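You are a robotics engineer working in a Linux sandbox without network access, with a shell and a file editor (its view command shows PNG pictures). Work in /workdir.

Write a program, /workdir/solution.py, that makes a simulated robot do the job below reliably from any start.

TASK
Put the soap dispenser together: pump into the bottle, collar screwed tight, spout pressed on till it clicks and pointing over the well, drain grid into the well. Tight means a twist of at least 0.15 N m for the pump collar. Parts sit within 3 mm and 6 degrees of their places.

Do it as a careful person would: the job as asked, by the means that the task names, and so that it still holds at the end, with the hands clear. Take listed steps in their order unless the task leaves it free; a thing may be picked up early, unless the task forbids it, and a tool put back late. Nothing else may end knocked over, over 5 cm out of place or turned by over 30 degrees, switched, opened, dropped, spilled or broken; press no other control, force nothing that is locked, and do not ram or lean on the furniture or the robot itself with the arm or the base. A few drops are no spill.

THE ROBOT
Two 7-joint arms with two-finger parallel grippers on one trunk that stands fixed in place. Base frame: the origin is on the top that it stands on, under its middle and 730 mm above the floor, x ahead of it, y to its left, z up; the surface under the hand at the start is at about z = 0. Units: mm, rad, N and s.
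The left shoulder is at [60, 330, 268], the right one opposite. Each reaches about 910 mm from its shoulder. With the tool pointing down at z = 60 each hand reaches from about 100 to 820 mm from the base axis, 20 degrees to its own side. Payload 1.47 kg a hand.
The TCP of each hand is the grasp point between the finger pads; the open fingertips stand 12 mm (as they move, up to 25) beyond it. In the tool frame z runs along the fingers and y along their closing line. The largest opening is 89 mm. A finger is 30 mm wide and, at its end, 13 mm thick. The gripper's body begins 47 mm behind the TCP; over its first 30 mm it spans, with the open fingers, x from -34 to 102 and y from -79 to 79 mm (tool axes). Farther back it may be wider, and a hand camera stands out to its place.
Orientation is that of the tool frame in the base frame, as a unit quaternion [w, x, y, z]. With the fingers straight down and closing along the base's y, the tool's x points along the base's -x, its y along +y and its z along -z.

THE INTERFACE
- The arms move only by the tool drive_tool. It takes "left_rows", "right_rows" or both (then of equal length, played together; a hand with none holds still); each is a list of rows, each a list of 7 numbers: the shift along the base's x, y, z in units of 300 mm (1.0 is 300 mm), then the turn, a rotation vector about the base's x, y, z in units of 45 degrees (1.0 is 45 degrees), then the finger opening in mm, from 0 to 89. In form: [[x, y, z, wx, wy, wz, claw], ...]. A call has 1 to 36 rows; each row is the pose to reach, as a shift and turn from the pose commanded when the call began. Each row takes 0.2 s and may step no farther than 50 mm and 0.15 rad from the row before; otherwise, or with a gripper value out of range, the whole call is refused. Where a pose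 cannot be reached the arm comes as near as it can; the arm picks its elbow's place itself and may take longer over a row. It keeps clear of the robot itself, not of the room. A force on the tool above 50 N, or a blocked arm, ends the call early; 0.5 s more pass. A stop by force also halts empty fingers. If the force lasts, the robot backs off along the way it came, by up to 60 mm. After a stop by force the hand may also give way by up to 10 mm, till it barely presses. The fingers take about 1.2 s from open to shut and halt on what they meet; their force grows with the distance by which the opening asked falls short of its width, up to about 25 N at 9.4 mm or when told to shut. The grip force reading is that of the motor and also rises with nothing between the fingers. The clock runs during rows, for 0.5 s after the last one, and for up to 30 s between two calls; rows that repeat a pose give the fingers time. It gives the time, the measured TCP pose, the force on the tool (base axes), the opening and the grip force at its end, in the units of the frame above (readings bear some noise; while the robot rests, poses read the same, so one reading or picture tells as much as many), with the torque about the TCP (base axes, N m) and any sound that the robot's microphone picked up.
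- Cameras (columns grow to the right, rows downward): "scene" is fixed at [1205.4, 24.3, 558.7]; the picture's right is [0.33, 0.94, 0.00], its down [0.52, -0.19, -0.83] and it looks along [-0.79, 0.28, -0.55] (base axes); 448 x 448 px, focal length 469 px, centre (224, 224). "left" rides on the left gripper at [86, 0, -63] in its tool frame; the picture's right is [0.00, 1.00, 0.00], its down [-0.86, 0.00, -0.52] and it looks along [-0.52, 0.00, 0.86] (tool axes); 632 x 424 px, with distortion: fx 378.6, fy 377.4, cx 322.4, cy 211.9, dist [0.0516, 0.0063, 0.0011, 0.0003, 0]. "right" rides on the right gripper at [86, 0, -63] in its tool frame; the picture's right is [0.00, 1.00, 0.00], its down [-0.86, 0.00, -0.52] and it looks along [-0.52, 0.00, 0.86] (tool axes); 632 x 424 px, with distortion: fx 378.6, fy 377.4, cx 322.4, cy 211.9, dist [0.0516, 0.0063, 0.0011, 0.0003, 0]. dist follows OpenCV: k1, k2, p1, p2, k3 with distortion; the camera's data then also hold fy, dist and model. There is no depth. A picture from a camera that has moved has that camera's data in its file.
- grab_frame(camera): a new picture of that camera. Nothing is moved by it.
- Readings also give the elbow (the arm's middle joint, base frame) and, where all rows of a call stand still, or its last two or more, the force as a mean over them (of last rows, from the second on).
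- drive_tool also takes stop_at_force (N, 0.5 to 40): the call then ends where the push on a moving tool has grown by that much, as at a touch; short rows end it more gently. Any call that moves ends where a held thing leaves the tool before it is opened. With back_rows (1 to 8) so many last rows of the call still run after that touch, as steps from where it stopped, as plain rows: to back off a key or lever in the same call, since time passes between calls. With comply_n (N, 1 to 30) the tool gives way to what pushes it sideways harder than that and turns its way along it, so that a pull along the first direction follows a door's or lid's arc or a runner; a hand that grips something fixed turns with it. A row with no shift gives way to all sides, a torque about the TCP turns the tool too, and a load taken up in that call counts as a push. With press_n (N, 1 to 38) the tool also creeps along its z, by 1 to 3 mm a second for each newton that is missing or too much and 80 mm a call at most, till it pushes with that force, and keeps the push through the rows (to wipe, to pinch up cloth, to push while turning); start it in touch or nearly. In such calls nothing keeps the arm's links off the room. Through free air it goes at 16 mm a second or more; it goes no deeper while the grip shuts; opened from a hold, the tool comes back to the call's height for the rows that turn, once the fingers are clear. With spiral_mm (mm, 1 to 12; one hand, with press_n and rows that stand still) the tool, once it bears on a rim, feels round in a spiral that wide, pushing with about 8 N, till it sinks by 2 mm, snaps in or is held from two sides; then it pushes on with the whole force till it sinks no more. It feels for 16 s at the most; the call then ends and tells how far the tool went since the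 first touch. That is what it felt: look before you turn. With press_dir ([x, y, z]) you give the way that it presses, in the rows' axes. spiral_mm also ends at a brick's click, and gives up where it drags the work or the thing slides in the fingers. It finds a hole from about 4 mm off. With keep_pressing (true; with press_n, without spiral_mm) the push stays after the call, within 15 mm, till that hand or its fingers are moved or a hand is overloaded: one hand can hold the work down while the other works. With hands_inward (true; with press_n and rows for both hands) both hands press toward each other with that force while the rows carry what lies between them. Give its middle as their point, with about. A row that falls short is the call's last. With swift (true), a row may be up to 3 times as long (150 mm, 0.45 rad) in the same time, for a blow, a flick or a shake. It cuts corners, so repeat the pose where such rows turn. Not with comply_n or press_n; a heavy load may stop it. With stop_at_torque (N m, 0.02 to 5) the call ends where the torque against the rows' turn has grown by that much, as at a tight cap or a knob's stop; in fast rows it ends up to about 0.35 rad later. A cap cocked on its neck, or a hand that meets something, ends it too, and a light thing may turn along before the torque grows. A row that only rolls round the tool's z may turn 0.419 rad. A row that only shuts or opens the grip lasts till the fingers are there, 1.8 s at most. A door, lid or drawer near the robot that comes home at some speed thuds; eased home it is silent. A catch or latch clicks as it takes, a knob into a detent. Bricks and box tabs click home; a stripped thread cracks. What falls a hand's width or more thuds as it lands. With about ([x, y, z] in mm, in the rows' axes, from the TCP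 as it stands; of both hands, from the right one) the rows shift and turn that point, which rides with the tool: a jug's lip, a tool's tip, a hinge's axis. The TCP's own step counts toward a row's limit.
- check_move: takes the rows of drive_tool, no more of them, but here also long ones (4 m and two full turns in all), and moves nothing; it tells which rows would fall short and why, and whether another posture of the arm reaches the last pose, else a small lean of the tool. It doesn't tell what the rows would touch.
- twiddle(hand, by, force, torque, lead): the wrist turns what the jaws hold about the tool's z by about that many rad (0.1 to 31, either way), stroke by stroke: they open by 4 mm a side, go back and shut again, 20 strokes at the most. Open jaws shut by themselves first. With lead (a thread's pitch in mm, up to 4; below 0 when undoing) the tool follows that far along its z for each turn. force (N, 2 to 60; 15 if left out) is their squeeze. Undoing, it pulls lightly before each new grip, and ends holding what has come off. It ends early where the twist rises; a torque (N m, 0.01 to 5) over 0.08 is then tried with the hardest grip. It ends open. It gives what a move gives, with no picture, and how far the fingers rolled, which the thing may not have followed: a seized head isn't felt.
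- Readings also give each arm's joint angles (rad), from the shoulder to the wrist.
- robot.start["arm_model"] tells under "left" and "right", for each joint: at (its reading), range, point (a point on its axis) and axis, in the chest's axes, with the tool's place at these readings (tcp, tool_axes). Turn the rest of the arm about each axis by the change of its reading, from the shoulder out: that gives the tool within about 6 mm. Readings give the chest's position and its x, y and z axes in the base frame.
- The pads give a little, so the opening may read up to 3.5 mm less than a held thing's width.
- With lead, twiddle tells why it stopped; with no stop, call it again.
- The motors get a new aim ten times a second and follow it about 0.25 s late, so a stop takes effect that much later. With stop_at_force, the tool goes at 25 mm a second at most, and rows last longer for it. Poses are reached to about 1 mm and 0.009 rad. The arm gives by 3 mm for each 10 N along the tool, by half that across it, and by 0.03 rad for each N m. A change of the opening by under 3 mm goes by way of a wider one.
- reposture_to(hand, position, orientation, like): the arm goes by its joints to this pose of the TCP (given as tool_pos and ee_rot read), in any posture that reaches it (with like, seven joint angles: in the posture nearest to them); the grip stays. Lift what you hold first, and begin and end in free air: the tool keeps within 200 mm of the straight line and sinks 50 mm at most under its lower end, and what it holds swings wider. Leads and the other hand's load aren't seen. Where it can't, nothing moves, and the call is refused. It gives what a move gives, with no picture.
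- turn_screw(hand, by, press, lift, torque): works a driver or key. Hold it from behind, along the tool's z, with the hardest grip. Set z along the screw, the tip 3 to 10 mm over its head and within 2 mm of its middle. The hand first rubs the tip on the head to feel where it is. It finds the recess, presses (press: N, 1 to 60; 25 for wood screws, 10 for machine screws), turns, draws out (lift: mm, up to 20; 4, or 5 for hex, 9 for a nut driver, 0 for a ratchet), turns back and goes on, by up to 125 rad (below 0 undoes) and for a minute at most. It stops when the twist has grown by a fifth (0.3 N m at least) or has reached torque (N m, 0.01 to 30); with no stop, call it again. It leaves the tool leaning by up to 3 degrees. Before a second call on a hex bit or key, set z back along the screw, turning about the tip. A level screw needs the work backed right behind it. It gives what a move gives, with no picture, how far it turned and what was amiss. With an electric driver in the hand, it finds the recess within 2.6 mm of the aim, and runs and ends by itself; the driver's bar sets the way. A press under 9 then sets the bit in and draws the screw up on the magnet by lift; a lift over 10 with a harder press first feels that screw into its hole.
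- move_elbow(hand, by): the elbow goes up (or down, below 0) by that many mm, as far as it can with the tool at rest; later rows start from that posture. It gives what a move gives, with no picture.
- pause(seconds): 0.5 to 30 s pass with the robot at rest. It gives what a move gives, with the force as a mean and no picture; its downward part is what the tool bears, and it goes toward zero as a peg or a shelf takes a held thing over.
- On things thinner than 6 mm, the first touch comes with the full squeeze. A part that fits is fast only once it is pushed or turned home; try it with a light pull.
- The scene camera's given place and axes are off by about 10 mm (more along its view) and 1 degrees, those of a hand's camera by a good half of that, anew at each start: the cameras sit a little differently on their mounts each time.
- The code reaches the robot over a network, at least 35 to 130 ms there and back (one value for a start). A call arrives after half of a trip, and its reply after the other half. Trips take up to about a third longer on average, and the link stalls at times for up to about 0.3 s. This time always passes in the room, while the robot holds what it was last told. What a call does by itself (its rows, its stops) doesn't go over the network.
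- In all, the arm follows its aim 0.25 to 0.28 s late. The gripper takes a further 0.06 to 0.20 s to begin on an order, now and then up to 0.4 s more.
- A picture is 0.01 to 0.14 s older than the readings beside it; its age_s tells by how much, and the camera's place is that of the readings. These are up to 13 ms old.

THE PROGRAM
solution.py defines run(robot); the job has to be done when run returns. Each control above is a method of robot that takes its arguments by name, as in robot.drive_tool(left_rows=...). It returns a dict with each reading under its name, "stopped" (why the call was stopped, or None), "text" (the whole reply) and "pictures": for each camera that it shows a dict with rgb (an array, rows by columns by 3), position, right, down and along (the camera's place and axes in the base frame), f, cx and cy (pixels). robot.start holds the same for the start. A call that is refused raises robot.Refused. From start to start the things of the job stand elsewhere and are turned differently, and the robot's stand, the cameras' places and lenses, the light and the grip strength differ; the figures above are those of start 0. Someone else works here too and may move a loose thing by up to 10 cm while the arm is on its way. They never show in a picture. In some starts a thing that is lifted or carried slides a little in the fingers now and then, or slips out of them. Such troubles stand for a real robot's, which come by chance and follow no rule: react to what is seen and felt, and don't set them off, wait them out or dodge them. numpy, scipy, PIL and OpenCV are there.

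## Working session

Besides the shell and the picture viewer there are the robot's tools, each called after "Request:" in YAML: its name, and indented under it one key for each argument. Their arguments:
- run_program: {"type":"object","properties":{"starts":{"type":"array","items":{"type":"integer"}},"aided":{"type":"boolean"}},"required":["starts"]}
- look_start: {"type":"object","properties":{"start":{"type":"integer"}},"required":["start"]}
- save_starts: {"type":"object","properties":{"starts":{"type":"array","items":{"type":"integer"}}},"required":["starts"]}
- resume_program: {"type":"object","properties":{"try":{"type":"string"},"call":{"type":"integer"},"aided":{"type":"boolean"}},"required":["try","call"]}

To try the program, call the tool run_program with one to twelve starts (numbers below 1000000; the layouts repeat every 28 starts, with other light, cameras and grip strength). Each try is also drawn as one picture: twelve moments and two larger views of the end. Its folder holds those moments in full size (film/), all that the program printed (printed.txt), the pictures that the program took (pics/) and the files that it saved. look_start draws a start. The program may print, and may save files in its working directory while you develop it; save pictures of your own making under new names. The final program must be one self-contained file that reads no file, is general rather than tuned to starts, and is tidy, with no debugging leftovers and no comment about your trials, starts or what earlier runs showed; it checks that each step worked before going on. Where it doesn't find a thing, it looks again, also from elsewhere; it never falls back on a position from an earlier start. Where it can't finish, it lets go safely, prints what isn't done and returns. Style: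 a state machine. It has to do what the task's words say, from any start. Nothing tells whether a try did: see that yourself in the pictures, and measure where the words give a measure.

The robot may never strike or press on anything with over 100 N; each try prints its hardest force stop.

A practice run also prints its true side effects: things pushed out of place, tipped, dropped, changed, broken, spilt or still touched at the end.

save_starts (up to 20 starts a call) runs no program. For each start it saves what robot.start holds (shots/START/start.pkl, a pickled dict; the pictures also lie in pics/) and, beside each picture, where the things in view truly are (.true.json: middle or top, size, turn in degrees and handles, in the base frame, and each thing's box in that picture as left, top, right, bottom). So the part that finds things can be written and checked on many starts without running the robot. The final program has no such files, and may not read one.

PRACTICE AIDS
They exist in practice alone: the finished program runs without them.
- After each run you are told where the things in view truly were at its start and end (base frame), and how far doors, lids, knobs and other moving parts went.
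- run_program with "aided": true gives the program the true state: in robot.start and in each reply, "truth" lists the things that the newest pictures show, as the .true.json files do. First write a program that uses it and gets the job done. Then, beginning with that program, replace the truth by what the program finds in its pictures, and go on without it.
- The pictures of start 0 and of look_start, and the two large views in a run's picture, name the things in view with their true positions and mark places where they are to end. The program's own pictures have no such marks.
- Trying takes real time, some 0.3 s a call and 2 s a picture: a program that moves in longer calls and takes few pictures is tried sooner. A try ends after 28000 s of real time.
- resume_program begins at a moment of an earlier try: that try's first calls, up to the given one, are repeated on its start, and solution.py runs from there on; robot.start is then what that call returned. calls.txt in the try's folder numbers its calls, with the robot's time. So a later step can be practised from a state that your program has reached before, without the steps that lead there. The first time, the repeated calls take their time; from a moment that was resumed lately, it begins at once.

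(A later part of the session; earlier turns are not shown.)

```bash
cd /workdir; cat dev/src/a_geometry.py dev/src/b_models.py
```

```text
"""Assembles the soap dispenser with the left arm: pump, collar, spout, drain grid.

Every part is a small model of convex solids whose edges are fitted to the pictures of the
hand camera. Units are mm, N and degrees unless a name says otherwise.
"""
import dataclasses
import functools
import itertools
import re

import cv2
import numpy as np
from scipy.spatial import ConvexHull, cKDTree
from scipy.spatial.transform import Rotation

UP = np.array([0.0, 0.0, 1.0])


# ---------------------------------------------------------------------------- geometry

def turn(axis, degrees):
    return Rotation.from_euler(axis, degrees, degrees=True).as_matrix()


def spin(vector):
    return cv2.Rodrigues(np.radians(vector))[0]


def wrap(degrees, period=360.0):
    return (degrees + period / 2) % period - period / 2


def first_of(entry):
    return entry[0]


class Pose:
    """A rigid placement: origin p and axes R."""

    def __init__(self, p=(0, 0, 0), R=None):
        self.p = np.array(p, float)
        self.R = np.eye(3) if R is None else np.array(R, float)

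    def __matmul__(self, other):
        if isinstance(other, Pose):
            return Pose(self.p + self.R @ other.p, self.R @ other.R)
        return np.asarray(other, float) @ self.R.T + self.p

    def inv(self):
        return Pose(-self.R.T @ self.p, self.R.T)

    def shifted(self, by):
        return Pose(self.p + by, self.R)

    def nudged(self, step):
        """Shifted by step[:3] and turned about its origin by the rotation vector step[3:]."""
        return Pose(self.p + step[:3], spin(step[3:]) @ self.R)

    def step_to(self, other):
        swing = Rotation.from_matrix(other.R @ self.R.T).as_rotvec(degrees=True)
        return np.r_[other.p - self.p, swing]

    @property
    def yaw(self):
        return np.degrees(np.arctan2(self.R[1, 0], self.R[0, 0]))

    @property
    def tilt(self):
        return np.degrees(np.arccos(np.clip(self.R[2, 2], -1, 1)))


def ring(radius, z, x=0.0, corners=48):
    angle = np.arange(corners) * 2 * np.pi / corners
    return np.c_[x + radius * np.cos(angle), radius * np.sin(angle), np.full(corners, z)]


def lathe(*profile, x=0.0):
    return np.vstack([ring(radius, z, x) for radius, z in profile])


def box(xs, ys, zs):
    return np.array(list(itertools.product(xs, ys, zs)), float)


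def rod(start, end, radius):
    """A round bar whose axis lies in the xz plane."""
    along = np.subtract(end, start) / np.linalg.norm(np.subtract(end, start))
    rim = ring(radius, 0, corners=16) @ np.array([[0, 1, 0], np.cross(along, [0, 1, 0]), along])
    return np.vstack([rim + start, rim + end])


def rounded(x0, x1, half, radii, z, inset=0.0):
    """A rectangle with rounded corners; radii are those at x0 and at x1."""
    back, front = radii
    centres = [(x1 - front, half - front, front), (x0 + back, half - back, back),
               (x0 + back, back - half, back), (x1 - front, front - half, front)]
    arcs = []
    for quarter, (x, y, radius) in enumerate(centres):
        angle = (quarter + np.linspace(0, 1, 6)) * np.pi / 2
        arcs.append(np.c_[x + (radius - inset) * np.cos(angle),
                          y + (radius - inset) * np.sin(angle), np.full(6, z)])
    return np.vstack(arcs)


class Shape:
    """Convex solids, closed creases on them, and the colour of the thing."""

    def __init__(self, name, solids, creases=(), colour=None, period=360.0, outlined=None, alikes=()):
        self.name = name
        self.alikes = alikes        # moves after which it looks almost the same
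        self.solids = list(solids)
        self.creases = list(creases)
        self.colour = colour
        self.period = period
        self.outlined = self.solids if outlined is None else list(outlined)
        self.planes = [np.unique(ConvexHull(s).equations.round(5), axis=0) for s in self.solids]
        self.corners = np.vstack(self.solids)
        self.middle = (self.corners.min(0) + self.corners.max(0)) / 2

    def height(self, points):
        """How far the points, in its frame, lie outside it at least; below 0 inside."""
        return np.min([(points @ p[:, :3].T + p[:, 3]).max(1) for p in self.planes], axis=0)

    def hides(self, points, eye, skin=0.4):
        """Which of the points are hidden from the eye, all in the shape's frame."""
        hidden = np.zeros(len(points), bool)
        for planes in self.planes:
            height = planes[:, :3] @ eye + planes[:, 3] + skin
            rate = (points - eye) @ planes[:, :3].T
            crossing = -height / np.where(np.abs(rate) < 1e-9, 1e-9, rate)
            enter = np.where(rate < 0, crossing, 0).max(1)
            leave = np.where(rate >= 0, crossing, 1).min(1)
            hidden |= enter < np.minimum(leave, 1)
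        return hidden

    def cloud(self):
        """Points spread over its surface."""
        spans = [np.linspace(low, high, int((high - low) / 7) + 2)
                 for low, high in zip(self.corners.min(0), self.corners.max(0))]
        points = box(*spans)
        height = self.height(points)
        return np.vstack([points[(height > -6) & (height < 1)], self.corners[::3]])


# ---------------------------------------------------------------------------- the things

NECK_X, NECK_TOP = -58.0, 105.0
WELL_X, WELL_FLOOR, WELL_RIM = 38.2, 8.0, 38.0
FLANGE, PUMP_LENGTH = 90.0, 133.0
HOLDER_TOP, HOLDER_WIDTH = 96.0, 60.0
DECK = 12.0
PITCH = 3.0
IN_HOLDER = Pose((0, 0, HOLDER_TOP - FLANGE))


def dispenser_shape():
    """Origin under the middle of its plate, x from the bottle to the well."""
    plate = np.vstack([rounded(-103, 103, 45, (22, 11.7), z, inset)
                       for z, inset in ((1.5, 0), (6.5, 0), (8, 1.5))])
    well = np.vstack([rounded(-21, 97.5, 40.2, (8.3, 8.3), z, inset)
                      for z, inset in ((8, 0), (WELL_RIM - 2, 0), (WELL_RIM - 0.6, 0.6), (WELL_RIM, 2))])
    bottle = lathe((38.6, 8), (38.6, 78), (37.4, 80.5), (13, 92), x=NECK_X)
    neck = lathe((13, 90), (13, NECK_TOP - 0.5), x=NECK_X)
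    x, y = (well[:, :2] - (WELL_X, 0)).T
    walls = [np.vstack([well[side], box(np.add(xs, WELL_X), ys, (WELL_FLOOR, WELL_RIM))])
             for side, xs, ys in ((x > 54, (54,), (-35, 35)), (x < -54, (-54,), (-35, 35)),
                                  (y > 35, (-54, 54), (35,)), (y < -35, (-54, 54), (-35,)))]
    return Shape("dispenser", [plate, bottle, neck, *walls], [ring(9.45, NECK_TOP, NECK_X)], "teal",
                 outlined=[plate, well, bottle, neck])


def pump_shape():
    """Origin at the foot of its tube."""
    solids = [lathe((3, 0), (3, 56)), lathe((3, 54), (8, 60), (8, FLANGE)),
              lathe((13, FLANGE), (13, FLANGE + 2)), lathe((7, FLANGE + 2), (7, 110)),
              lathe((5.5, 110), (5.5, 122)), lathe((4, 122), (4, 132), (3, PUMP_LENGTH))]
    return Shape("pump", solids, colour="pale", period=0)


def collar_shape():
    """Origin in the middle of its open side."""
    body = lathe((18, 0.5), (18, 13), (16.5, 17))
    return Shape("collar", [body], [ring(7.45, 17)], "black", period=0)


def spout_shape():
    """Origin under its head, x along the nozzle."""
    head = lathe((13, 0), (13, 22), (11.5, 24))
    solids = [head, rod((11, 0, 18), (47, 0, 18), 3.5), rod((47, 0, 18), (56.5, 0, 12.5), 3.5)]
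    return Shape("spout", solids, [ring(10.7, 24)], "metal",
                 alikes=[Pose(R=turn("z", yaw)) for yaw in (-4, -2, 2, 4)])


def grid_shape():
    """Origin under its middle, x along its length."""
    rails = [box((-50.8, 50.8), (side * 25.8, side * 31.8), (0.2, DECK - 0.2)) for side in (-1, 1)]
    deck = box((-50.7, 50.7), (-28, 28), (8.2, DECK - 0.6))
    tab = box((-2.7, 2.7), (-10.8, 10.8), (DECK, 33.8))
    slots = [rounded(x + 2.8, x + 9.2, 25.6, (0.1, 0.1), DECK) for x in range(-48, 48, 12)]
    return Shape("grid", [*rails, deck, tab], slots, "pale", period=180, alikes=[Pose((x, 0, 0)) for x in (-12, 12)])


DISPENSER = dispenser_shape()
HOLDER = Shape("holder", [box((-30, 30), (-30, 30), (0, HOLDER_TOP))],
               [rounded(-30, 30, 30, (0.1, 0.1), HOLDER_TOP)], "wood", period=90)
PUMP, COLLAR, SPOUT, GRID = pump_shape(), collar_shape(), spout_shape(), grid_shape()


# ---------------------------------------------------------------------------- the hand

def fingertip(gap):
    """How far the fingertips stand beyond the TCP at this opening."""
    return np.sqrt(55 ** 2 - (gap / 2 - 9) ** 2) - 30


def pad_middle(gap):
    return fingertip(gap) - 8


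def touches_pads(points, gap):
    """Whether any of the points, given in the tool's frame, lies against a finger."""
    x, y, z = points.T
    return ((np.abs(x) < 16) & (np.abs(y) > gap / 2 - 2) & (z < fingertip(gap))).any()


def finger_boxes(gap):
    tip = fingertip(gap)
    boxes = []
    for side in (-1, 1):
        inner = side * gap / 2
        boxes += [((-15, 15), (inner, inner + side * 6.5), (tip - 45, tip - 0.5)),
                  ((-14, 14), (inner, inner + side * 13), (tip - 60, tip - 16))]
    return boxes
```

```bash
cd /workdir; cat dev/src/c_vision.py
```

```text
# ---------------------------------------------------------------------------- pictures

ON_TABLE = (30, 30, 0, 0, 0, 30)
ANYHOW = (20, 20, 8, 12, 12, 20)
MOUNT_DOUBT = (6, 6, 8, 0.6, 0.6, 0.6)
FAINTEST = 2.5      # the least step in colour that counts as an edge
CELL = 8
CELL_XS = np.arange(400, 900, CELL)
CELLS = box(CELL_XS, np.arange(-250, 750, CELL), [0])


def grown(mask, pixels):
    return cv2.dilate(mask, np.ones((2 * pixels + 1, 2 * pixels + 1), np.uint8))


class View:
    """A picture of the hand camera, with the camera's and the tool's place."""

    def __init__(self, picture, tool, gap, mount):
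        self.rgb = cv2.GaussianBlur(np.asarray(picture["rgb"], np.float32), (0, 0), 0.7)
        self.size = np.array(self.rgb.shape[1::-1])
        axes = np.array([picture["right"], picture["down"], picture["along"]], float).T
        self.given = Pose(picture["position"], Rotation.from_matrix(axes).as_matrix())
        self.focal = np.array([picture["f"], picture.get("fy", picture["f"])])
        self.centre = np.array([picture["cx"], picture["cy"]])
        self.lens = np.array(picture.get("dist", np.zeros(5)), float)
        self.tool, self.gap = tool, gap
        self.remount(mount)

    def remount(self, mount):
        self.eye = self.given @ mount
        self.aim = self.eye.p - self.eye.R[:, 2] * self.eye.p[2] / self.eye.R[2, 2]     # on the table
        self.fingers = self.silhouette([self.tool @ box(*b) for b in finger_boxes(self.gap)])

    def pixels(self, local):
        """Pixels of points given in the camera's frame."""
        x, y = np.clip(local[:, :2] / np.maximum(local[:, 2:], 1.0), -2.5, 2.5).T
        k1, k2, p1, p2, _ = self.lens
        r = x * x + y * y
        gain = 1 + k1 * r + k2 * r * r
        bent = np.c_[x * gain + 2 * p1 * x * y + p2 * (r + 2 * x * x),
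                     y * gain + 2 * p2 * x * y + p1 * (r + 2 * y * y)]
        return bent * self.focal + self.centre

    def project(self, points):
        return self.pixels(self.eye.inv() @ points)

    def inside(self, pixels, margin=0):
        return ((pixels >= margin) & (pixels <= self.size - 1 - margin)).all(-1)

    def read(self, image, pixels):
        """The image's values at the pixels, which are rows by columns by 2."""
        where = np.ascontiguousarray(pixels, np.float32)
        return cv2.remap(image, where, None, cv2.INTER_LINEAR, borderMode=cv2.BORDER_REPLICATE)

    def silhouette(self, solids):
        mask = np.zeros(self.rgb.shape[:2], np.uint8)
        for solid in solids:
            corners = np.round(self.project(solid) * 8).astype(np.int32)
            cv2.fillConvexPoly(mask, cv2.convexHull(corners), 1, shift=3)
        return mask

    def colours(self):
        """For each colour the pixels that a thing of it may show, with the table taken as white."""
        grey = self.rgb.mean(2)
        low, high = np.percentile(grey, [55, 90])
        white = np.median(self.rgb[(grey >= low) & (grey <= high)], axis=0)
        red, green, blue = np.moveaxis(self.rgb / white, 2, 0)
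        light = (red + green + blue) / 3
        warm, yellow = (red - green) / (light + 0.1), (green - blue) / (light + 0.1)
        plain = (np.abs(warm) < 0.07) & (np.abs(yellow) < 0.1)
        masks = {"teal": (warm < -0.06) & (yellow > -0.1), "wood": (warm > 0.1) & (yellow > 0.12),
                 "black": plain & (light < 0.5), "pale": plain & (light > 0.5), "metal": plain & (light > 0.3)}
        return {colour: mask.astype(np.uint8) for colour, mask in masks.items()}

    def table(self):
        """The part of the picture that the smooth, pale table top spans."""
        grey = self.rgb.mean(2)
        grain = cv2.blur(np.abs(cv2.blur(grey, (3, 3)) - cv2.blur(grey, (7, 7))), (11, 11))
        pale = self.colours["pale"] > 0
        smooth = pale & (grain < 2 * np.percentile(grain[pale], 25))
        patches, _ = cv2.findContours(smooth.astype(np.uint8), cv2.RETR_EXTERNAL, cv2.CHAIN_APPROX_SIMPLE)
        patches = [patch for patch in patches if cv2.contourArea(patch) > 2500]
        mask = np.zeros(grey.shape, np.uint8)
        if patches:
            cv2.fillConvexPoly(mask, cv2.convexHull(np.vstack(patches)), 1)
        return grown(mask, 14)

    def bare(self):
        """Where the picture shows the table with nothing on it."""
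        grey = cv2.GaussianBlur(self.rgb.mean(2), (0, 0), 1.2)
        rough = cv2.morphologyEx(grey, cv2.MORPH_GRADIENT, np.ones((3, 3), np.uint8)) > 9
        return self.colours["pale"] & self.table & (1 - grown(rough.astype(np.uint8) | self.fingers, 4))

    def covered(self, mask, pixels):
        u, v = np.clip(np.round(pixels), 0, self.size - 1).astype(int).T
        return mask[v, u] > 0


def along_loop(points, pixels, spacing):
    """Evenly spaced points on a closed line, and the line's normals in the picture."""
    steps = np.roll(pixels, -1, 0) - pixels
    lengths = np.linalg.norm(steps, axis=1) + 1e-9
    ends = np.r_[0, np.cumsum(lengths)]
    marks = np.arange(spacing / 2, ends[-1], spacing)
    side = np.searchsorted(ends, marks) - 1
    share = ((marks - ends[side]) / lengths[side])[:, None]
    spots = points[side] * (1 - share) + np.roll(points, -1, 0)[side] * share
    return spots, steps[side, ::-1] * [1, -1] / lengths[side, None]


def model_edges(shape, project, eye, spacing):
    """Points on the outlines and creases that are seen from the eye, in the shape's frame."""
    found = []
    for solid in shape.outlined:
        pixels = project(solid)
        hull = cv2.convexHull(pixels.astype(np.float32), returnPoints=False)[:, 0]
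        found.append(along_loop(solid[hull], pixels[hull], spacing))
    outline_count = sum(len(points) for points, _ in found)
    found += [along_loop(crease, project(crease), spacing) for crease in shape.creases]
    points, normals = (np.vstack(column) for column in zip(*found))
    outline = np.arange(len(points)) < outline_count
    seen = ~shape.hides(points, eye)
    return points[seen], normals[seen], outline[seen]


class Edges:
    """A shape's edges as a view should show them, and the steps in the picture near them."""

    def __init__(self, view, shape, pose, others, reach):
        self.view = view
        eye = view.eye.p
        points, normals, outline = model_edges(
            shape, lambda p: view.project(pose @ p), pose.inv() @ eye, spacing=3)
        placed = pose @ points
        pixels = view.project(placed)
        outmost = outline & ~view.covered(view.silhouette([pose @ s for s in shape.outlined]), pixels + 2.5 * normals)
        wanted = outmost | ~outline | (shape.colour != "teal")
        for other, where in others:
            if np.linalg.norm(where.p - pose.p) < 260:
                wanted[wanted] = ~other.hides(where.inv() @ placed[wanted], where.inv() @ eye, -0.5)
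        usable = wanted & view.inside(pixels, 4) & ~view.covered(grown(view.fingers, 3), pixels)
        self.tolerance = max(1.2, 0.55 * view.focal[0] / np.linalg.norm(pose @ shape.middle - eye))
        self.share_in_view = usable.sum() / max(wanted.sum(), 1)
        self.points, self.normals, self.pixels = points[usable], normals[usable], pixels[usable]
        self.just_inside = (pixels - 3 * normals)[usable & outmost]
        if usable.any():
            self.offsets, self.strengths = self.steps(reach)
        else:
            self.offsets = self.strengths = np.zeros((0, 3))

    def steps(self, reach):
        """The three clearest steps in colour across each edge point."""
        offsets = np.arange(-reach - 1.0, reach + 1.1, 0.5)
        line = self.pixels[:, None] + offsets[None, :, None] * self.normals[:, None]
        sideways = self.normals[:, None, ::-1] * [1, -1]
        profile = sum(self.view.read(self.view.rgb, line + k * sideways) for k in range(-2, 3)) / 5
        slope = np.linalg.norm(profile[:, 2:] - profile[:, :-2], axis=2)
        before, here, after = slope[:, :-2], slope[:, 1:-1], slope[:, 2:]
        peaks = np.where((here > before) & (here >= after), here, 0)
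        exact = offsets[2:-2] + 0.25 * (before - after) / np.minimum(before - 2 * here + after, -1e-6)
        best = np.argsort(-peaks, axis=1)[:, :3]
        return np.take_along_axis(exact, best, 1), np.take_along_axis(peaks, best, 1)

    def shift(self, pose, eye):
        """How far each edge point moves across its edge with the shape and the camera so placed."""
        pixels = self.view.pixels(eye.inv() @ pose @ self.points)
        return ((pixels - self.pixels) * self.normals).sum(1)

    def match(self, shift, scale):
        """Each point's distance from its likeliest step, and the trust in that."""
        misses = self.offsets - shift[:, None]
        trust = self.strengths ** 2 / (self.strengths ** 2 + FAINTEST ** 2) / (1 + (misses / scale) ** 2)
        best = (trust * self.strengths ** 0.2).argmax(1)[:, None]
        return np.take_along_axis(misses, best, 1)[:, 0], np.take_along_axis(trust, best, 1)[:, 0]

    def support(self):
        """The share of the edge points that the picture bears out."""
        hits = ((np.abs(self.offsets) < self.tolerance) & (self.strengths > FAINTEST)).any(1)
        return hits.sum() / max(len(hits), 25)


def fit(views, shape, pose, doubt, others=(), reaches=(7, 4, 2), closing=None, mount=None):
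    """Moves the shape until its edges lie on those of the pictures.

    doubt is how far it may be off along and about the axes (0 holds it): those of the base or,
    given the fingers' closing line, y along that and z along the shape's own. With a mount the
    camera's seat on the hand is fitted too. Gives the pose and the mount.
    """
    doubts = np.r_[doubt, MOUNT_DOUBT if mount else np.zeros(6)].astype(float)
    free = np.nonzero(doubts)[0]
    axes = np.eye(3)
    if closing is not None:
        across = np.cross(closing, pose.R[:, 2])
        axes = np.c_[across, np.cross(pose.R[:, 2], across), pose.R[:, 2]]
    axes = np.kron(np.eye(2), axes)

    def placed(values):
        seat = mount and mount.nudged(values[6:])
        return pose.nudged(axes @ values[:6]), seat

    def shifts(edges, values):
        where, seat = placed(values)
        return [e.shift(where, e.view.given @ seat if seat else e.view.eye) for e in edges]

    values = np.zeros(12)
    for reach in reaches:
        edges = [Edges(view, shape, placed(values)[0], others, reach) for view in views]
        now = np.concatenate(shifts(edges, values))
        slopes = np.array([np.concatenate(shifts(edges, values + 0.01 * np.eye(12)[k])) - now
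                           for k in free]).T / 0.01
        for scale in reach * np.array([0.6, 0.45, 0.35, 0.25]):
            matches = [e.match(s, scale) for e, s in zip(edges, shifts(edges, values))]
            misses, trust = (np.concatenate(column) for column in zip(*matches))
            weighted = slopes.T * trust / max(scale, 1.0) ** 2
            stiffness = 1 / doubts[free] ** 2
            values[free] += np.linalg.solve(weighted @ slopes + np.diag(stiffness),
                                            weighted @ misses - stiffness * values[free])
        if mount:
            for view in views:
                view.remount(placed(values)[1])
    return placed(values)


def credit(view, shape, pose, others=(), share=0.25):
    """How well the view shows the shape at that pose, from 0 to 1; that share of it has to be in view."""
    edges = Edges(view, shape, pose, others, 3)
    colour = view.covered(view.colours[shape.colour], edges.just_inside).sum() / max(len(edges.just_inside), 1)
    return edges.support() * min(1.0, colour / 0.5) * min(1.0, edges.share_in_view / share)


def scored_fit(views, shape, start, doubt, others, share=0.25, reaches=(7, 4, 2), closing=None):
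    """The credit and the pose of a fit from that start."""
    pose, _ = fit(views, shape, start, doubt, others, reaches, closing)
    return np.mean([credit(view, shape, pose, others, share) for view in views]), pose


def best_of(fits):
    return max(fits, key=first_of, default=(0.0, None))


def best_fit(views, shape, starts, doubt, others, share=0.25):
    """The credit and the pose of the best of the fits from these starts."""
    def tried(start, reaches=(7, 4, 2)):
        return scored_fit(views, shape, start, doubt, others, share, reaches)

    if not starts:
        return 0.0, None
    score, pose = best_of(map(tried, starts))
    if score < 0.9:
        score, pose = best_of([(score, pose), tried(starts[0], (2, 2, 2)), tried(starts[0], (14, 8, 4, 2))])
    return best_of([(score, pose)] + [tried(pose @ alike, (2, 1.5)) for alike in shape.alikes])


def fit_askew(views, shape, starts, others):
    """Like best_fit, for a thing that may lean anyhow on the others, though not reach into them."""
    def tried(start):
        score, pose = scored_fit(views, shape, start, ANYHOW, others, reaches=(14, 8, 4, 2))
        points = pose @ shape.cloud
        room = min(points[:, 2].min(), *(other.height(where.inv() @ points).min() for other, where in others))
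        return score - 0.2 * (room < -2), pose

    fits = list(map(tried, starts))
    for count in (3, 2, 1):
        fits.sort(key=first_of, reverse=True)
        fits += [tried(pose.nudged(np.r_[0, 0, 0, way * axis]))
                 for _, pose in fits[:count] for axis in np.eye(3) for way in (-10, 10)]
    return best_of(fits)


def fit_in_hand(view, shape, known, others):
    """The credit and the pose of a held part: the known pose, unless it has clearly slid, swung or rolled."""
    pads, closing = view.tool @ (0, 0, pad_middle(view.gap)), view.tool.R[:, 1]
    rolls = bool(shape.period)

    def held(pose):
        return touches_pads(view.tool.inv() @ pose @ shape.cloud, view.gap)

    def slid(start, reaches=(14, 7, 4, 2)):
        score, pose = scored_fit([view], shape, start, (4, 1, 4, 0.5, 8, 4 * rolls), others, 0.25, reaches, closing)
        return held(pose) * score - 0.002 * np.linalg.norm(known.step_to(pose)), pose

    kept = scored_fit([view], shape, known, (0.2, 0.2, 0.2, 0.1, 0.2, 0.2 * rolls), others, closing=closing)
    if kept[0] > 0.78:
        return kept
    starts = [Pose(pads + view.tool.R[:, 0] * aside, spin(swing * closing)) @ known.shifted(-pads - drop * UP)
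              for aside in (0, -7, 7) for drop in (0, 6, 12, 18) for swing in (0, -12, 12, -25, 25, -40, 40, -55, 55)]
    starts += [known @ Pose(R=turn("z", yaw)) for yaw in (-12, -6, 6, 12) if shape is SPOUT]
    moved = best_of([slid(start) for start in starts if held(start)]
                    + [slid(known.shifted(-drop * UP), (5, 3, 2)) for drop in range(0, 19, 2)])
    moved = best_of([moved] + [slid(moved[1] @ alike, (2, 1.5)) for alike in shape.alikes])
    return moved if moved[0] > kept[0] + 0.12 else kept


def direction_maps(view, allowed, xs, ys, z):
    """For eight directions, where the picture laid out on the plane at z has an edge across it."""
    cell = xs[1] - xs[0]
    plane = np.stack(np.broadcast_arrays(xs[None, :], ys[:, None], z), axis=-1)
    pixels = view.project(plane.reshape(-1, 3)).reshape(len(ys), len(xs), 2)
    blur = 0.4 * cell * view.focal[0] / max(view.eye.p[2] - z, 50)
    flat = view.read(cv2.GaussianBlur(view.rgb, (0, 0), blur), pixels)
    slope = (cv2.Sobel(flat, -1, 1, 0) + 1j * cv2.Sobel(flat, -1, 0, 1)) / 4
    tensor = (slope ** 2).sum(2)
    field = tensor / (np.abs(tensor) + 14.0 ** 2) * view.read(allowed, pixels) * view.inside(pixels, 2)
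    answers = [np.maximum((field * np.exp(-1j * np.pi * k / 4)).real, 0).astype(np.float32) for k in range(8)]
    maps = np.array([cv2.blur(cv2.dilate(answer ** 2, np.ones((2, 2))), (2, 2), anchor=(0, 0)) for answer in answers])
    return maps - 0.7 * maps.mean(0)


def candidates(view, shape, rest, centre, span, others, count=5):
    """The likeliest poses of a shape that rests so, within span (x, y) of the centre."""
    extent = np.linalg.norm((rest @ shape.corners)[:, :2], axis=1).max()
    cell = np.clip(extent / 36, 1.5, 3.0)
    margin = int(extent / cell) + 2
    xs, ys = (c + cell * np.arange(-int(s / cell) - margin, int(s / cell) + margin + 1) for c, s in zip(centre, span))

    def from_above(points):
        points = rest @ points
        return points[:, :2] * 400 / (400 - points[:, 2:])

    points, normals, _ = model_edges(shape, from_above, rest.inv() @ (400 * UP), spacing=cell)
    chosen = np.linspace(0, len(points) - 1, 90).astype(int)
    points, across = rest @ points[chosen], np.degrees(np.arctan2(*normals[chosen].T[::-1]))
    levels = np.round(points[:, 2] / 6)
    taken = view.silhouette([where @ solid for other, where in others for solid in other.solids]) | view.fingers
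    allowed = grown(view.colours[shape.colour], 3) & (1 - grown(taken, 3))
    if shape.colour not in ("teal", "wood"):
        allowed &= view.table
    maps = {level: direction_maps(view, allowed.astype(np.float32), xs, ys, points[levels == level, 2].mean())
            for level in set(levels)}
    period = shape.period if abs(rest.R[2, 2]) > 0.999 else 360
    rows, columns = len(ys) - 2 * margin, len(xs) - 2 * margin
    best, best_yaw = np.zeros((2, rows, columns), np.float32)
    for yaw in np.arange(0, max(period, 1), 5):
        score = np.zeros_like(best)
        cells = np.round((points @ turn("z", yaw).T)[:, :2] / cell).astype(int) + margin
        for (i, j), level, direction in zip(cells, levels, np.round((across + yaw) / 22.5).astype(int) % 8):
            score += maps[level][direction, j:j + rows, i:i + columns]
        best_yaw[score > best] = yaw
        best = np.maximum(best, score)
    peaks = np.argwhere((best == cv2.dilate(best, np.ones((7, 7)))) & (best > 0.08 * len(points)))
    peaks = sorted(peaks, key=lambda peak: -best[tuple(peak)])[:count]
    return [Pose((xs[i + margin], ys[j + margin], 0), turn("z", best_yaw[j, i])) @ rest for j, i in peaks]


def bare_cells(view):
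    """Which cells of the table's map the view shows with nothing on them."""
    pixels = view.project(CELLS)
    return view.inside(pixels) & view.covered(view.bare, pixels)


def free_spots(bare, cloud):
    """Places on the table that have room round them: it was seen bare, and none of the cloud is there now."""
    free = bare & (cKDTree(cloud[:, :2]).query(CELLS[:, :2])[0] > CELL)
    free = cv2.morphologyEx(free.reshape(len(CELL_XS), -1).astype(np.uint8), cv2.MORPH_CLOSE, np.ones((3, 3)))
    room = cv2.distanceTransform(np.pad(free, 1), cv2.DIST_L2, 5)[1:-1, 1:-1].ravel() * CELL
    return CELLS[room > min(65, 0.9 * room.max())]
```

```bash
cd /workdir; cat dev/src/d_arm.py dev/src/e_plan.py
```

```text
# ---------------------------------------------------------------------------- the arm

OPEN = 89.0
SHOULDER = np.array([60.0, 330.0, 268.0])
PARKED = (330.0, -480.0, 430.0)
CAMERA = np.array([86.0, 0.0, -64.0])
SIGHT = np.array([-0.517, 0.0, 0.856])
DOWN = np.diag([1.0, -1.0, -1.0])


class Setback(Exception):
    """A step did not work out."""


def aimed(heading, lean=0.0, side=0.0):
    """Tool axes: fingers down, the camera on the side of heading, leaning toward it by lean."""
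    return turn("z", heading) @ turn("x", side) @ turn("y", -lean) @ DOWN


def swing_of(R):
    """The rotation vector that takes the fingers from straight down to their direction."""
    axis = np.cross(-UP, R[:, 2])
    return axis / (np.linalg.norm(axis) + 1e-9) * np.degrees(np.arccos(np.clip(-R[2, 2], -1, 1)))


def heading_of(R):
    return Pose(R=spin(-swing_of(R)) @ R).yaw


def viewpoint(target, heading, lean, distance):
    """The tool's pose from which the camera looks at the target from that distance."""
    R = aimed(heading, lean)
    return Pose(target - R @ (CAMERA + distance * SIGHT), R)


def between(start, end, share):
    """A pose on the way; the wrist rolls through heading 0, never across its end stop."""
    def mixed(first, last):
        return first + share * (last - first)

    swing, heading = mixed(swing_of(start.R), swing_of(end.R)), mixed(heading_of(start.R), heading_of(end.R))
    return Pose(mixed(start.p, end.p), spin(swing) @ aimed(heading))


def line(start, end, step):
    """Poses from start to end that lie at most step apart."""
    angle = np.linalg.norm(swing_of(end.R) - swing_of(start.R)) + abs(heading_of(end.R) - heading_of(start.R))
    count = max(1, int(np.ceil(max(np.linalg.norm(end.p - start.p) / step, angle / 6))))
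    return [between(start, end, k / count) for k in range(1, count + 1)]


def tool_pose(reply, hand):
    axes = Rotation.from_quat(np.roll(reply[hand + "_ee_rot"], -1)).as_matrix()
    return Pose(reply[hand + "_tool_pos"], axes)


def row(origin, pose, opening):
    step = origin.step_to(pose)
    return [*(step[:3] / 300).tolist(), *(step[3:] / 45).tolist(), float(opening)]


class Arm:
    """The left arm and its camera. tool is the measured pose, aim the commanded one."""

    def __init__(self, robot):
        self.robot = robot
        self.mount = Pose()
        self.opening = OPEN
        self.clicked = False    # whether the last that was heard of the spout was its snap
        self.take(robot.start)
        self.aim = self.tool

    def take(self, reply):
        self.reply = reply
        self.tool = tool_pose(reply, "left")
        self.gap = reply["left_finger_gap"]
        self.joints = reply["left_joint angles"]
        self.force = np.array(reply.get("left_mean force", reply["left_contact_force"]))
        for sound in re.findall("snap|pop", "".join(re.findall("heard:.*", reply["text"]))):
            self.clicked = sound == "snap"
        return reply

    def reposture(self, pose):
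        """Goes to the pose with the elbow up and the wrist in the middle of its range."""
        quaternion = np.roll(Rotation.from_matrix(pose.R).as_quat(), 1)
        self.take(self.robot.reposture_to(hand="left", position=pose.p.tolist(),
                                          orientation=quaternion.tolist(), like=[0, 0.3, 0, 1.5, 0, 1.2, 0]))
        self.aim = pose

    def play(self, poses, **options):
        """Runs through the poses, one a row. Gives why it was stopped, or None."""
        while poses:
            count = 1
            while count < min(len(poses), 36) and np.linalg.norm(self.aim.step_to(poses[count])[3:]) < 170:
                count += 1
            batch, poses = poses[:count], poses[count:]
            rows = [row(self.aim, pose, self.opening) for pose in batch]
            reply = self.take(self.robot.drive_tool(left_rows=rows, **options))
            stopped = reply["stopped"] or ("out of reach" if "out of reach" in reply["text"] else None)
            self.aim = self.tool if stopped else batch[-1]
            if stopped:
                return stopped
        return None

    def go(self, *stops, step=30.0, hold=2, **options):
        poses = []
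        for stop in stops:
            poses += line(poses[-1] if poses else self.aim, stop, step)
        return self.play(poses + poses[-1:] * hold, **options)

    def move(self, *stops, **options):
        """Like go, where nothing should be in the way."""
        stopped = self.go(*stops, **options)
        if stopped:
            raise Setback("the arm was stopped: " + stopped.split(": ")[-1].split(";")[0])

    def approach(self, goal, step=5.0):
        """Goes gently to the goal and makes up for what the arm falls short of it."""
        self.move(goal, step=step, stop_at_force=4.5)
        for _ in range(2):
            miss = self.tool.step_to(goal)
            if np.linalg.norm(miss[:3]) < 0.9 and np.linalg.norm(miss[3:]) < 0.8:
                break
            self.move(self.aim.nudged(0.7 * miss), step=3)
        self.aim = between(goal, self.tool, 0.3)

    def sink(self, depth, force, step=1.0):
        """Feels its way straight down. True if it met that force."""
        return bool(self.go(self.aim.shifted(-depth * UP), step=step, hold=1, stop_at_force=force))

    def set_fingers(self, opening):
        self.opening = opening
        self.play([self.aim] * 3)

    def twiddle(self, turns, torque):
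        """Screws on what is between the fingers. True if the twist rose to the torque."""
        reply = self.take(self.robot.twiddle(hand="left", by=2 * np.pi * turns, force=20, torque=torque, lead=PITCH))
        self.aim, self.opening = self.tool, self.gap
        roll = -np.degrees(self.joints[6])
        shares = np.linspace(0, 1, int(abs(roll) / 7) + 2)
        self.play([self.aim.nudged(np.r_[0, 0, 0, roll * share * UP]) for share in shares])
        return "twist" in (reply["stopped"] or "")

    def park_right(self):
        """Lifts the right hand out of the left one's way."""
        start = tool_pose(self.robot.start, "right")
        raised, parked = Pose((*start.p[:2], PARKED[2]), start.R), Pose(PARKED, start.R)
        poses = line(start, raised, 30) + line(raised, parked, 30)
        self.take(self.robot.drive_tool(right_rows=[row(start, pose, OPEN) for pose in poses]))

    def look(self):
        picture = self.robot.grab_frame(camera="left")["pictures"]["left"]
        return View(picture, self.tool, self.gap, self.mount)



# ---------------------------------------------------------------------------- planning

STRETCH = 643.0
PLAY = 12.0         # how much wider than a part the fingers are opened
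HAND_BOXES = [((-29, 29), (-52, 52), (-62, -47)), ((-35, 35), (-52, 52), (-80, -62)),
              ((-38, 38), (-52, 52), (-185, -80)), ((-60, 60), (-60, 60), (-300, -185)),
              ((-57, -30), (-16, 16), (-124, -80)), ((72, 111), (-23, 23), (-105, -62)),
              ((30, 95), (-23, 23), (-130, -85)), ((-8, 8), (-88, 88), (-92, -42))]
HAND_CORNERS = np.vstack([box(*b) for b in HAND_BOXES])
POSTURES = np.array([aimed(0, lean, side) for lean in range(-36, 57, 4) for side in range(-48, 49, 4)])


@dataclasses.dataclass(frozen=True, eq=False)
class Handle:
    """Where fingers can hold a part: they close along the frame's y, or anyhow across its z if it is round."""

    frame: Pose
    width: float
    round: bool


@dataclasses.dataclass(frozen=True, eq=False)
class Part:
    """A part to be fitted, and how it is held and put in its place."""

    shape: Shape
    seat: Pose          # its place when let go, in the dispenser's frame
    entry: float        # how far above that place it first may touch
    snug: float         # how far above that place the fit gets close
    floor: float        # the height on it that the fingertips stay above
    width: float
    lift: float         # how far it has to rise to come free
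    lean: float         # the hand's preferred lean
    skews: tuple        # how far the closing line may turn from its y; () if it is round
    lies: tuple         # the ways it can lie on the table, the best first
    handles: tuple      # where it can be held for laying it down elsewhere

    @property
    def name(self):
        return self.shape.name

    def resting(self, R):
        """Its pose on the table with these axes and with its middle over the origin."""
        return Pose((*-R[:2] @ self.shape.middle, -(self.shape.corners @ R[2]).min()), R)

    def rests(self):
        return [self.resting(R) for R in self.lies]

    def leanings(self):
        """Poses that it can only keep against something."""
        return [self.resting(turn(axis, angle) @ R) for R in self.lies for axis in "xy" for angle in (-50, -25, 25, 50)]

    def holds(self):
        """The tool's poses, in the part's frame, that suit fitting it, each with its cost, the cheapest first."""
        if self.skews:
            headings = [(half + skew, abs(skew) + half / 20) for half in (0, 180) for skew in self.skews]
        else:
            headings = [(heading, 0) for heading in range(0, 360, 10)]
        sides = (0, -3, 3, -6, 6) if self.skews else (0,)
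        options = itertools.product(headings, range(-52, 53, 4), sides, (0, -6, 6))
        return sorted(((cost + abs(lean - self.lean) + 6 * abs(side) + 3 * abs(offset),
                        self.hold(aimed(heading, lean, side), offset))
                       for (heading, cost), lean, side, offset in options), key=first_of)

    def hold(self, R, offset=0.0):
        """The tool's pose, in the part's frame, with these axes and as low as the fingertips may go."""
        rise = 2.5 + 8 * abs(R[2, 2]) + 16 * abs(R[2, 0]) + offset * R[2, 0] + (self.width / 2 + 10) * abs(R[2, 1])
        return Pose((self.floor + rise) * UP - R @ (offset, 0, pad_middle(self.width)), R)


UPRIGHT, OVERTURNED = np.eye(3), turn("x", 180)
PARTS = (
    Part(PUMP, seat=Pose((NECK_X, 0, NECK_TOP - FLANGE)), entry=FLANGE, snug=38, floor=FLANGE + 2, width=14,
         lift=102, lean=8, skews=(), lies=(turn("y", 83.7),),
         handles=(Handle(Pose((0, 0, 70)), 16, True), Handle(Pose((0, 0, 112)), 14, True))),
    Part(COLLAR, seat=Pose((NECK_X, 0, 103)), entry=45, snug=9, floor=0, width=36,
         lift=12, lean=0, skews=(), lies=(UPRIGHT, turn("y", 90), OVERTURNED),
         handles=(Handle(Pose((0, 0, 7)), 36, True), Handle(Pose((0, 0, 8.5), turn("x", 90)), 17, False))),
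    Part(SPOUT, seat=Pose((NECK_X, 0, 138)), entry=10, snug=10, floor=0, width=26,
         lift=12, lean=0, skews=(0, -12, 12, -22, 22),
         lies=(UPRIGHT, turn("xy", (90, 9.7)), turn("xy", (-90, 9.7)), OVERTURNED),
         handles=(Handle(Pose((0, 0, 11)), 26, True), Handle(Pose((32, 0, 18), turn("y", 90)), 7, True))),
    Part(GRID, seat=Pose((WELL_X, 0, WELL_FLOOR)), entry=30, snug=30, floor=DECK - 1, width=22,
         lift=12, lean=-20, skews=(0,), lies=(UPRIGHT, turn("x", 134), turn("y", 155.4)),
         handles=(Handle(Pose((0, 0, 24)), 22, False),
                  *(Handle(Pose((x, 0, 6)), 64, False) for x in (-36, 0, 36)),
                  *(Handle(Pose((0, y, 6), turn("x", 90)), 12, False) for y in (-27, 27)))),
)


def cloud_of(things):
    return np.vstack([np.zeros((0, 3))] + [pose @ shape.cloud for shape, pose in things])


def stretch(tool):
    """How far the wrist is from the shoulder with the tool so."""
    flange = tool @ (0, 0, -247) - SHOULDER
    along = flange @ tool.R[:, 2]
    return np.hypot(along, np.sqrt(flange @ flange - along ** 2) - 76)


def azimuth(point):
    return np.degrees(np.arctan2(*(point - SHOULDER)[1::-1]))


def within_reach(tool):
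    """The pose, with the fingers leaning outward as far as is needed to reach it."""
    axis = turn("z", azimuth(tool.p)) @ [0, -2, 0]
    for _ in range(25):
        if stretch(tool) > STRETCH - 8:
            tool = tool.nudged(np.r_[0, 0, 0, axis])
    return tool


@functools.cache
def tip_corners(width):
    """The corners of the fingertips as they close on a thing of that width."""
    outer = (width + PLAY) / 2 + 13
    return box((-16, 16), (-outer, outer), [fingertip(width)])


def clearance(tool, opening, cloud, load=None, deftness=1):
    """The distance, up to 20, of the hand and its load from the cloud and, but for the fingers, from the table.

    That of the fingertips, whose place is known best, counts deftness times.
    """
    inner, tip = opening / 2, fingertip(opening)
    boxes = [((-16, 16), (inner, inner + 14), (-30, tip)), ((-16, 16), (inner, inner + 31), (-60, tip - 45)), *HAND_BOXES]
    corners = HAND_CORNERS
    if load is not None:
        extent = np.vstack([load, load * (1, -1, 1)])
        boxes.append(np.c_[extent.min(0) - 7, extent.max(0) + 7])
        corners = np.vstack([corners, load])
    low, high = np.moveaxis(np.array(boxes, float), 2, 0)
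    local = tool.inv() @ cloud
    local[:, 1] = np.abs(local[:, 1])
    local = local[((local > low.min(0) - 20) & (local < high.max(0) + 20)).all(1), None]
    beyond = np.maximum(np.maximum(low - local, local - high), 0)
    distances = np.sqrt(np.einsum("ijk,ijk->ij", beyond, beyond).min(0, initial=400))
    return min(deftness * distances[0], *distances[1:], (tool @ corners)[:, 2].min())


def strain(tools, width, cloud, play=PLAY):
    """How awkward these poses of the tool are; infinite if one can't be taken."""
    reach = max(stretch(tool) for tool in tools)
    roll = max(abs(wrap(heading_of(tool.R) - azimuth(tool.p))) for tool in tools)
    if reach > STRETCH or roll > 140:
        return np.inf
    room = 20
    for tool in tools:
        room = min(room, clearance(tool, width + play, cloud, deftness=3))
        if room < 3.5:
            return np.inf
    return max(reach - STRETCH + 20, 0) + max(roll - 100, 0) / 2 + roll / 20 + 0.4 * max(15 - room, 0) ** 2


def way_down(shape, tool):
    """The poses from which the hand looks at a thing on its way to this grasp."""
    near = tool @ Pose((0, 0, -45 if shape is PUMP else -27))
    return [within_reach(near.shifted(45 * UP)), within_reach(near)]


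def way_up(part, tool):
    """The poses by which the hand lifts a part from this grasp."""
    free = tool.shifted(part.lift * UP)
    return [free, within_reach(free.shifted(25 * UP)), within_reach(free.shifted(50 * UP))]


def way_in(part, tool, dispenser):
    """The poses by which the held part comes to its place, from that place upward; the grid passes the nozzle."""
    hover = tool.shifted((part.entry + 10) * UP)
    return [tool, hover, hover.shifted(dispenser.R @ (35 if part.shape is GRID else 0, 0, 18))]


def grasp_strain(part, tool, width, cloud, failed):
    """How awkward it is to take the part with this pose of the tool."""
    if (tool.R[2, 2] > -0.55 or stretch(tool) > STRETCH or (tool @ tip_corners(width))[:, 2].min() < 1
            or any(np.linalg.norm(tool.step_to(other)) < 15 for other in failed)
            or strain([tool], width, cloud) == np.inf):
        return np.inf
    return strain([tool, *way_down(part.shape, tool), *way_up(part, tool)], width, cloud)


def best_seat(part, grip, dispenser, cloud):
    """The cost and the pose of the part's place, turned as suits the hand that holds it so."""
    seats = [dispenser @ part.seat @ Pose(R=turn("z", yaw)) for yaw in np.arange(0, 360, part.shape.period or 15)]
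    return min(((strain(way_in(part, seat @ grip.inv(), dispenser), part.width, cloud), seat) for seat in seats),
               key=first_of)


def squared(part, grip):
    """The grip once the pads have centred the part and set its axis along their faces."""
    pads = np.array([0, 0, pad_middle(part.width)])
    axis = grip.R[:, 2]
    grip = Pose(pads, spin(np.degrees(np.cross(axis, axis * (1, 0, 1))))) @ grip.shifted(-pads)
    return grip.shifted((0, -grip.p[1], 0))


def best_grasp(part, pose, dispenser, cloud, failed):
    """The easiest pose of the tool from which the part can be lifted and fitted, or None."""
    best, lowest, seat_costs = None, np.inf, {}
    for cost, hold in part.holds:
        if cost >= lowest:
            break
        cost += grasp_strain(part, pose @ hold, part.width, cloud, failed)
        if cost < lowest:
            grip = squared(part, hold.inv())
            key = tuple(np.round(grip.R.ravel() if part.skews else grip.R[:, 2], 2))
            if key not in seat_costs:
                seat_costs[key] = best_seat(part, grip, dispenser, cloud)[0]
            cost += seat_costs[key]
        if cost < lowest:
            best, lowest = pose @ hold, cost
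    return best


def best_posture(part, grip, width, rank=0):
    """The cost and the pose of the tool that leaves the held part over the origin, as near its best rest as may be."""
    ups = POSTURES[:, 2]
    bottom = (grip @ part.shape.corners @ ups.T).min(0)
    hand = np.minimum((tip_corners(width) @ ups.T).min(0) - 1, (HAND_CORNERS @ ups.T).min(0) - 4)
    middle = grip @ part.shape.middle
    amiss = np.abs(np.degrees(np.arccos(np.clip(ups @ grip.R[:, 2], -1, 1))) - part.rests[0].tilt)
    lean = np.degrees(np.arccos(-ups[:, 2]))
    costs = 2 * amiss + 0.3 * lean + (ups @ middle - bottom) + 100 * np.maximum(bottom - hand, 0)
    best = costs.argsort()[rank]
    R = POSTURES[best]
    return costs[best], Pose((*-R[:2] @ middle, -min(bottom[best], hand[best])), R)


def handle_grasps(part, pose):
    """Poses of the tool at the part's handles, with the fingertips clear of what it lies on, and the widths."""
    support = max((pose @ part.shape.corners)[:, 2].min(), 0)
    for handle in part.handles:
        for roll, pitch in itertools.product(range(0, 360, 12 if handle.round else 180), range(0, 360, 6)):
            pads = pose @ handle.frame @ Pose(R=turn("yz", (pitch, roll)))
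            if pads.R[2, 2] < -0.55:
                tool = pads @ Pose((0, 0, -pad_middle(handle.width)))
                upward = pads.R[2] * (1, 0, 1)
                wanting = support + 2 - (tool @ tip_corners(handle.width))[:, 2].min()
                shift = upward / (upward @ upward) * max(wanting, 0)
                if shift[2] > (-9 if handle.width > 20 else -6):
                    yield tool @ Pose(shift), handle.width


def best_handle(part, pose, cloud, failed):
    """The pose of the tool and the width by which the part is best moved and righted, or None."""
    own = pose @ part.shape.cloud
    options = [(best_posture(part, tool.inv() @ pose, width)[0] + 0.5 * np.linalg.norm(swing_of(tool.R)), tool, width)
               for tool, width in handle_grasps(part, pose) if clearance(tool, width + 5, own) > 0.5]
    best, lowest = None, np.inf
    for cost, tool, width in sorted(options, key=first_of):
        if cost >= lowest:
            break
        cost += grasp_strain(part, tool, width, cloud, failed) / 2
        if cost < lowest:
            best, lowest = (tool, width), cost
    return best


def best_release(part, grip, width, spots, cloud, near):
    """The pose of the tool that lays the held part down with room round it and its top toward the robot."""
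    room = cKDTree(cloud[:, :2]).query(spots[:, :2])[0]
    reach = np.linalg.norm((spots - SHOULDER)[:, :2], axis=1)
    costs = np.maximum(130 - room, 0) + np.abs(reach - 590) / 2 + np.linalg.norm((spots - near)[:, :2], axis=1) / 8
    for rank in (0, 5, 20, 60, 150, 300):
        _, posture = best_posture(part, grip, width, rank)
        options = []
        for number, heading in itertools.product(costs.argsort()[:240:10], range(-140, 141, 20)):
            tool = Pose(spots[number], turn("z", heading)) @ posture
            outward = turn("z", azimuth(tool.p))[:, 0] @ (tool @ grip).R[:, 2]
            way = [tool, within_reach(tool.shifted(50 * UP)), within_reach(tool @ Pose((0, 0, -35)))]
            options.append((costs[number] + 40 * outward + strain(way, width, cloud), tool))
        cost, tool = min(options, key=first_of, default=(np.inf, None))
        if cost < np.inf:
            return tool
    raise Setback("there is no room to lay the %s down" % part.name)


def open_shifts(shape, pose, others, band, lengths):
    """The level shifts by which a thing meets no other one, and does not leave that band of x."""
    own, x = pose @ shape.cloud, (pose @ shape.middle)[0]
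    raised = own[own[:, 2] > own[:, 2].min() + 3]
    for length, way in itertools.product(lengths, range(0, 360, 15)):
        shift = length * turn("z", way)[:, 0]
        swept = np.vstack([raised + share * shift for share in np.linspace(0.15, 1, 6)])
        if (min(band[0], x) <= x + shift[0] <= max(band[1], x)
                and all(other.height(where.inv() @ swept).min() > -1 for other, where in others)):
            yield shift


def holder_grasp(holder, shift, cloud):
    """The pose of the tool from which the holder is best moved by that shift, or None."""
    options = []
    for quarter, lean in itertools.product(range(0, 360, 90), range(-24, 25, 8)):
        tool = holder @ Pose((0, 0, HOLDER_TOP - 12), aimed(quarter, lean))
        ends = (tool, tool.shifted(shift))
        options.append((abs(lean) + strain([*ends, *(pose for end in ends for pose in way_down(HOLDER, end))],
                                           HOLDER_WIDTH, cloud), tool))
    cost, tool = min(options, key=first_of)
    return tool if cost < np.inf else None


def best_holder_place(part, pose, holder, others, band):
    """Where the holder is to go so that the part can be taken, or None; others are all things but these two."""
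    cloud, things = cloud_of(others), [*others, (part.shape, pose)]
    own = cKDTree((pose @ part.shape.cloud)[:, :2])
    shifts = sorted(open_shifts(HOLDER, holder, things, band, (40, 70, 100)),
                    key=lambda shift: 0.3 * np.linalg.norm(shift) - own.query((holder.p + shift)[:2])[0])
    for shift in [shift for shift in shifts if holder_grasp(holder, shift, cloud)][:3]:
        if best_handle(part, pose, np.vstack([cloud, holder.shifted(shift) @ HOLDER.cloud]), ()):
            return holder.shifted(shift)
    return None


def drag_way(part, pose, shift, cloud):
    """The first and the last pose of the shut hand that draws the part along by its top, or None."""
    own = pose @ part.shape.cloud
    top = own[own[:, 2] > own[:, 2].max() - 2].mean(0)
    for lean, side in sorted(itertools.product(range(-45, 46, 15), repeat=2), key=np.linalg.norm):
        options = []
        for heading in range(-160, 161, 20):
            R = aimed(heading, lean, side)
            first = Pose(top - R @ (-11 * np.sign(lean), 0, fingertip(0)), R)
            ends = (first, first.shifted(shift))
            way = [*ends, *(tool for end in ends for tool in way_down(part.shape, end))]
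            options.append((strain(way, 0, cloud, play=0), ends))
        cost, ends = min(options, key=first_of)
        if cost < 45:
            return ends
    return None


def best_drag(part, pose, others, band):
    """The way of the drag after which the part can be taken or else has most room, or None."""
    own, cloud = pose @ part.shape.cloud, cloud_of(others)
    if own[:, 2].min() > WELL_FLOOR + 5:
        return None
    walls = cKDTree(cloud[cloud[:, 2] > own[:, 2].min() + 3, :2])
    shifts = sorted(open_shifts(part.shape, pose, others, band, (12, 25, 50, 80)),
                    key=lambda shift: 0.1 * shift[0] - min(walls.query((own + shift)[:, :2])[0].min(), 50))[:12]
    takable = (shift for shift in shifts[::2] if best_handle(part, pose.shifted(shift), cloud, ()))
    return next(filter(None, (drag_way(part, pose, shift, cloud) for shift in itertools.chain(takable, shifts[:2]))), None)
```

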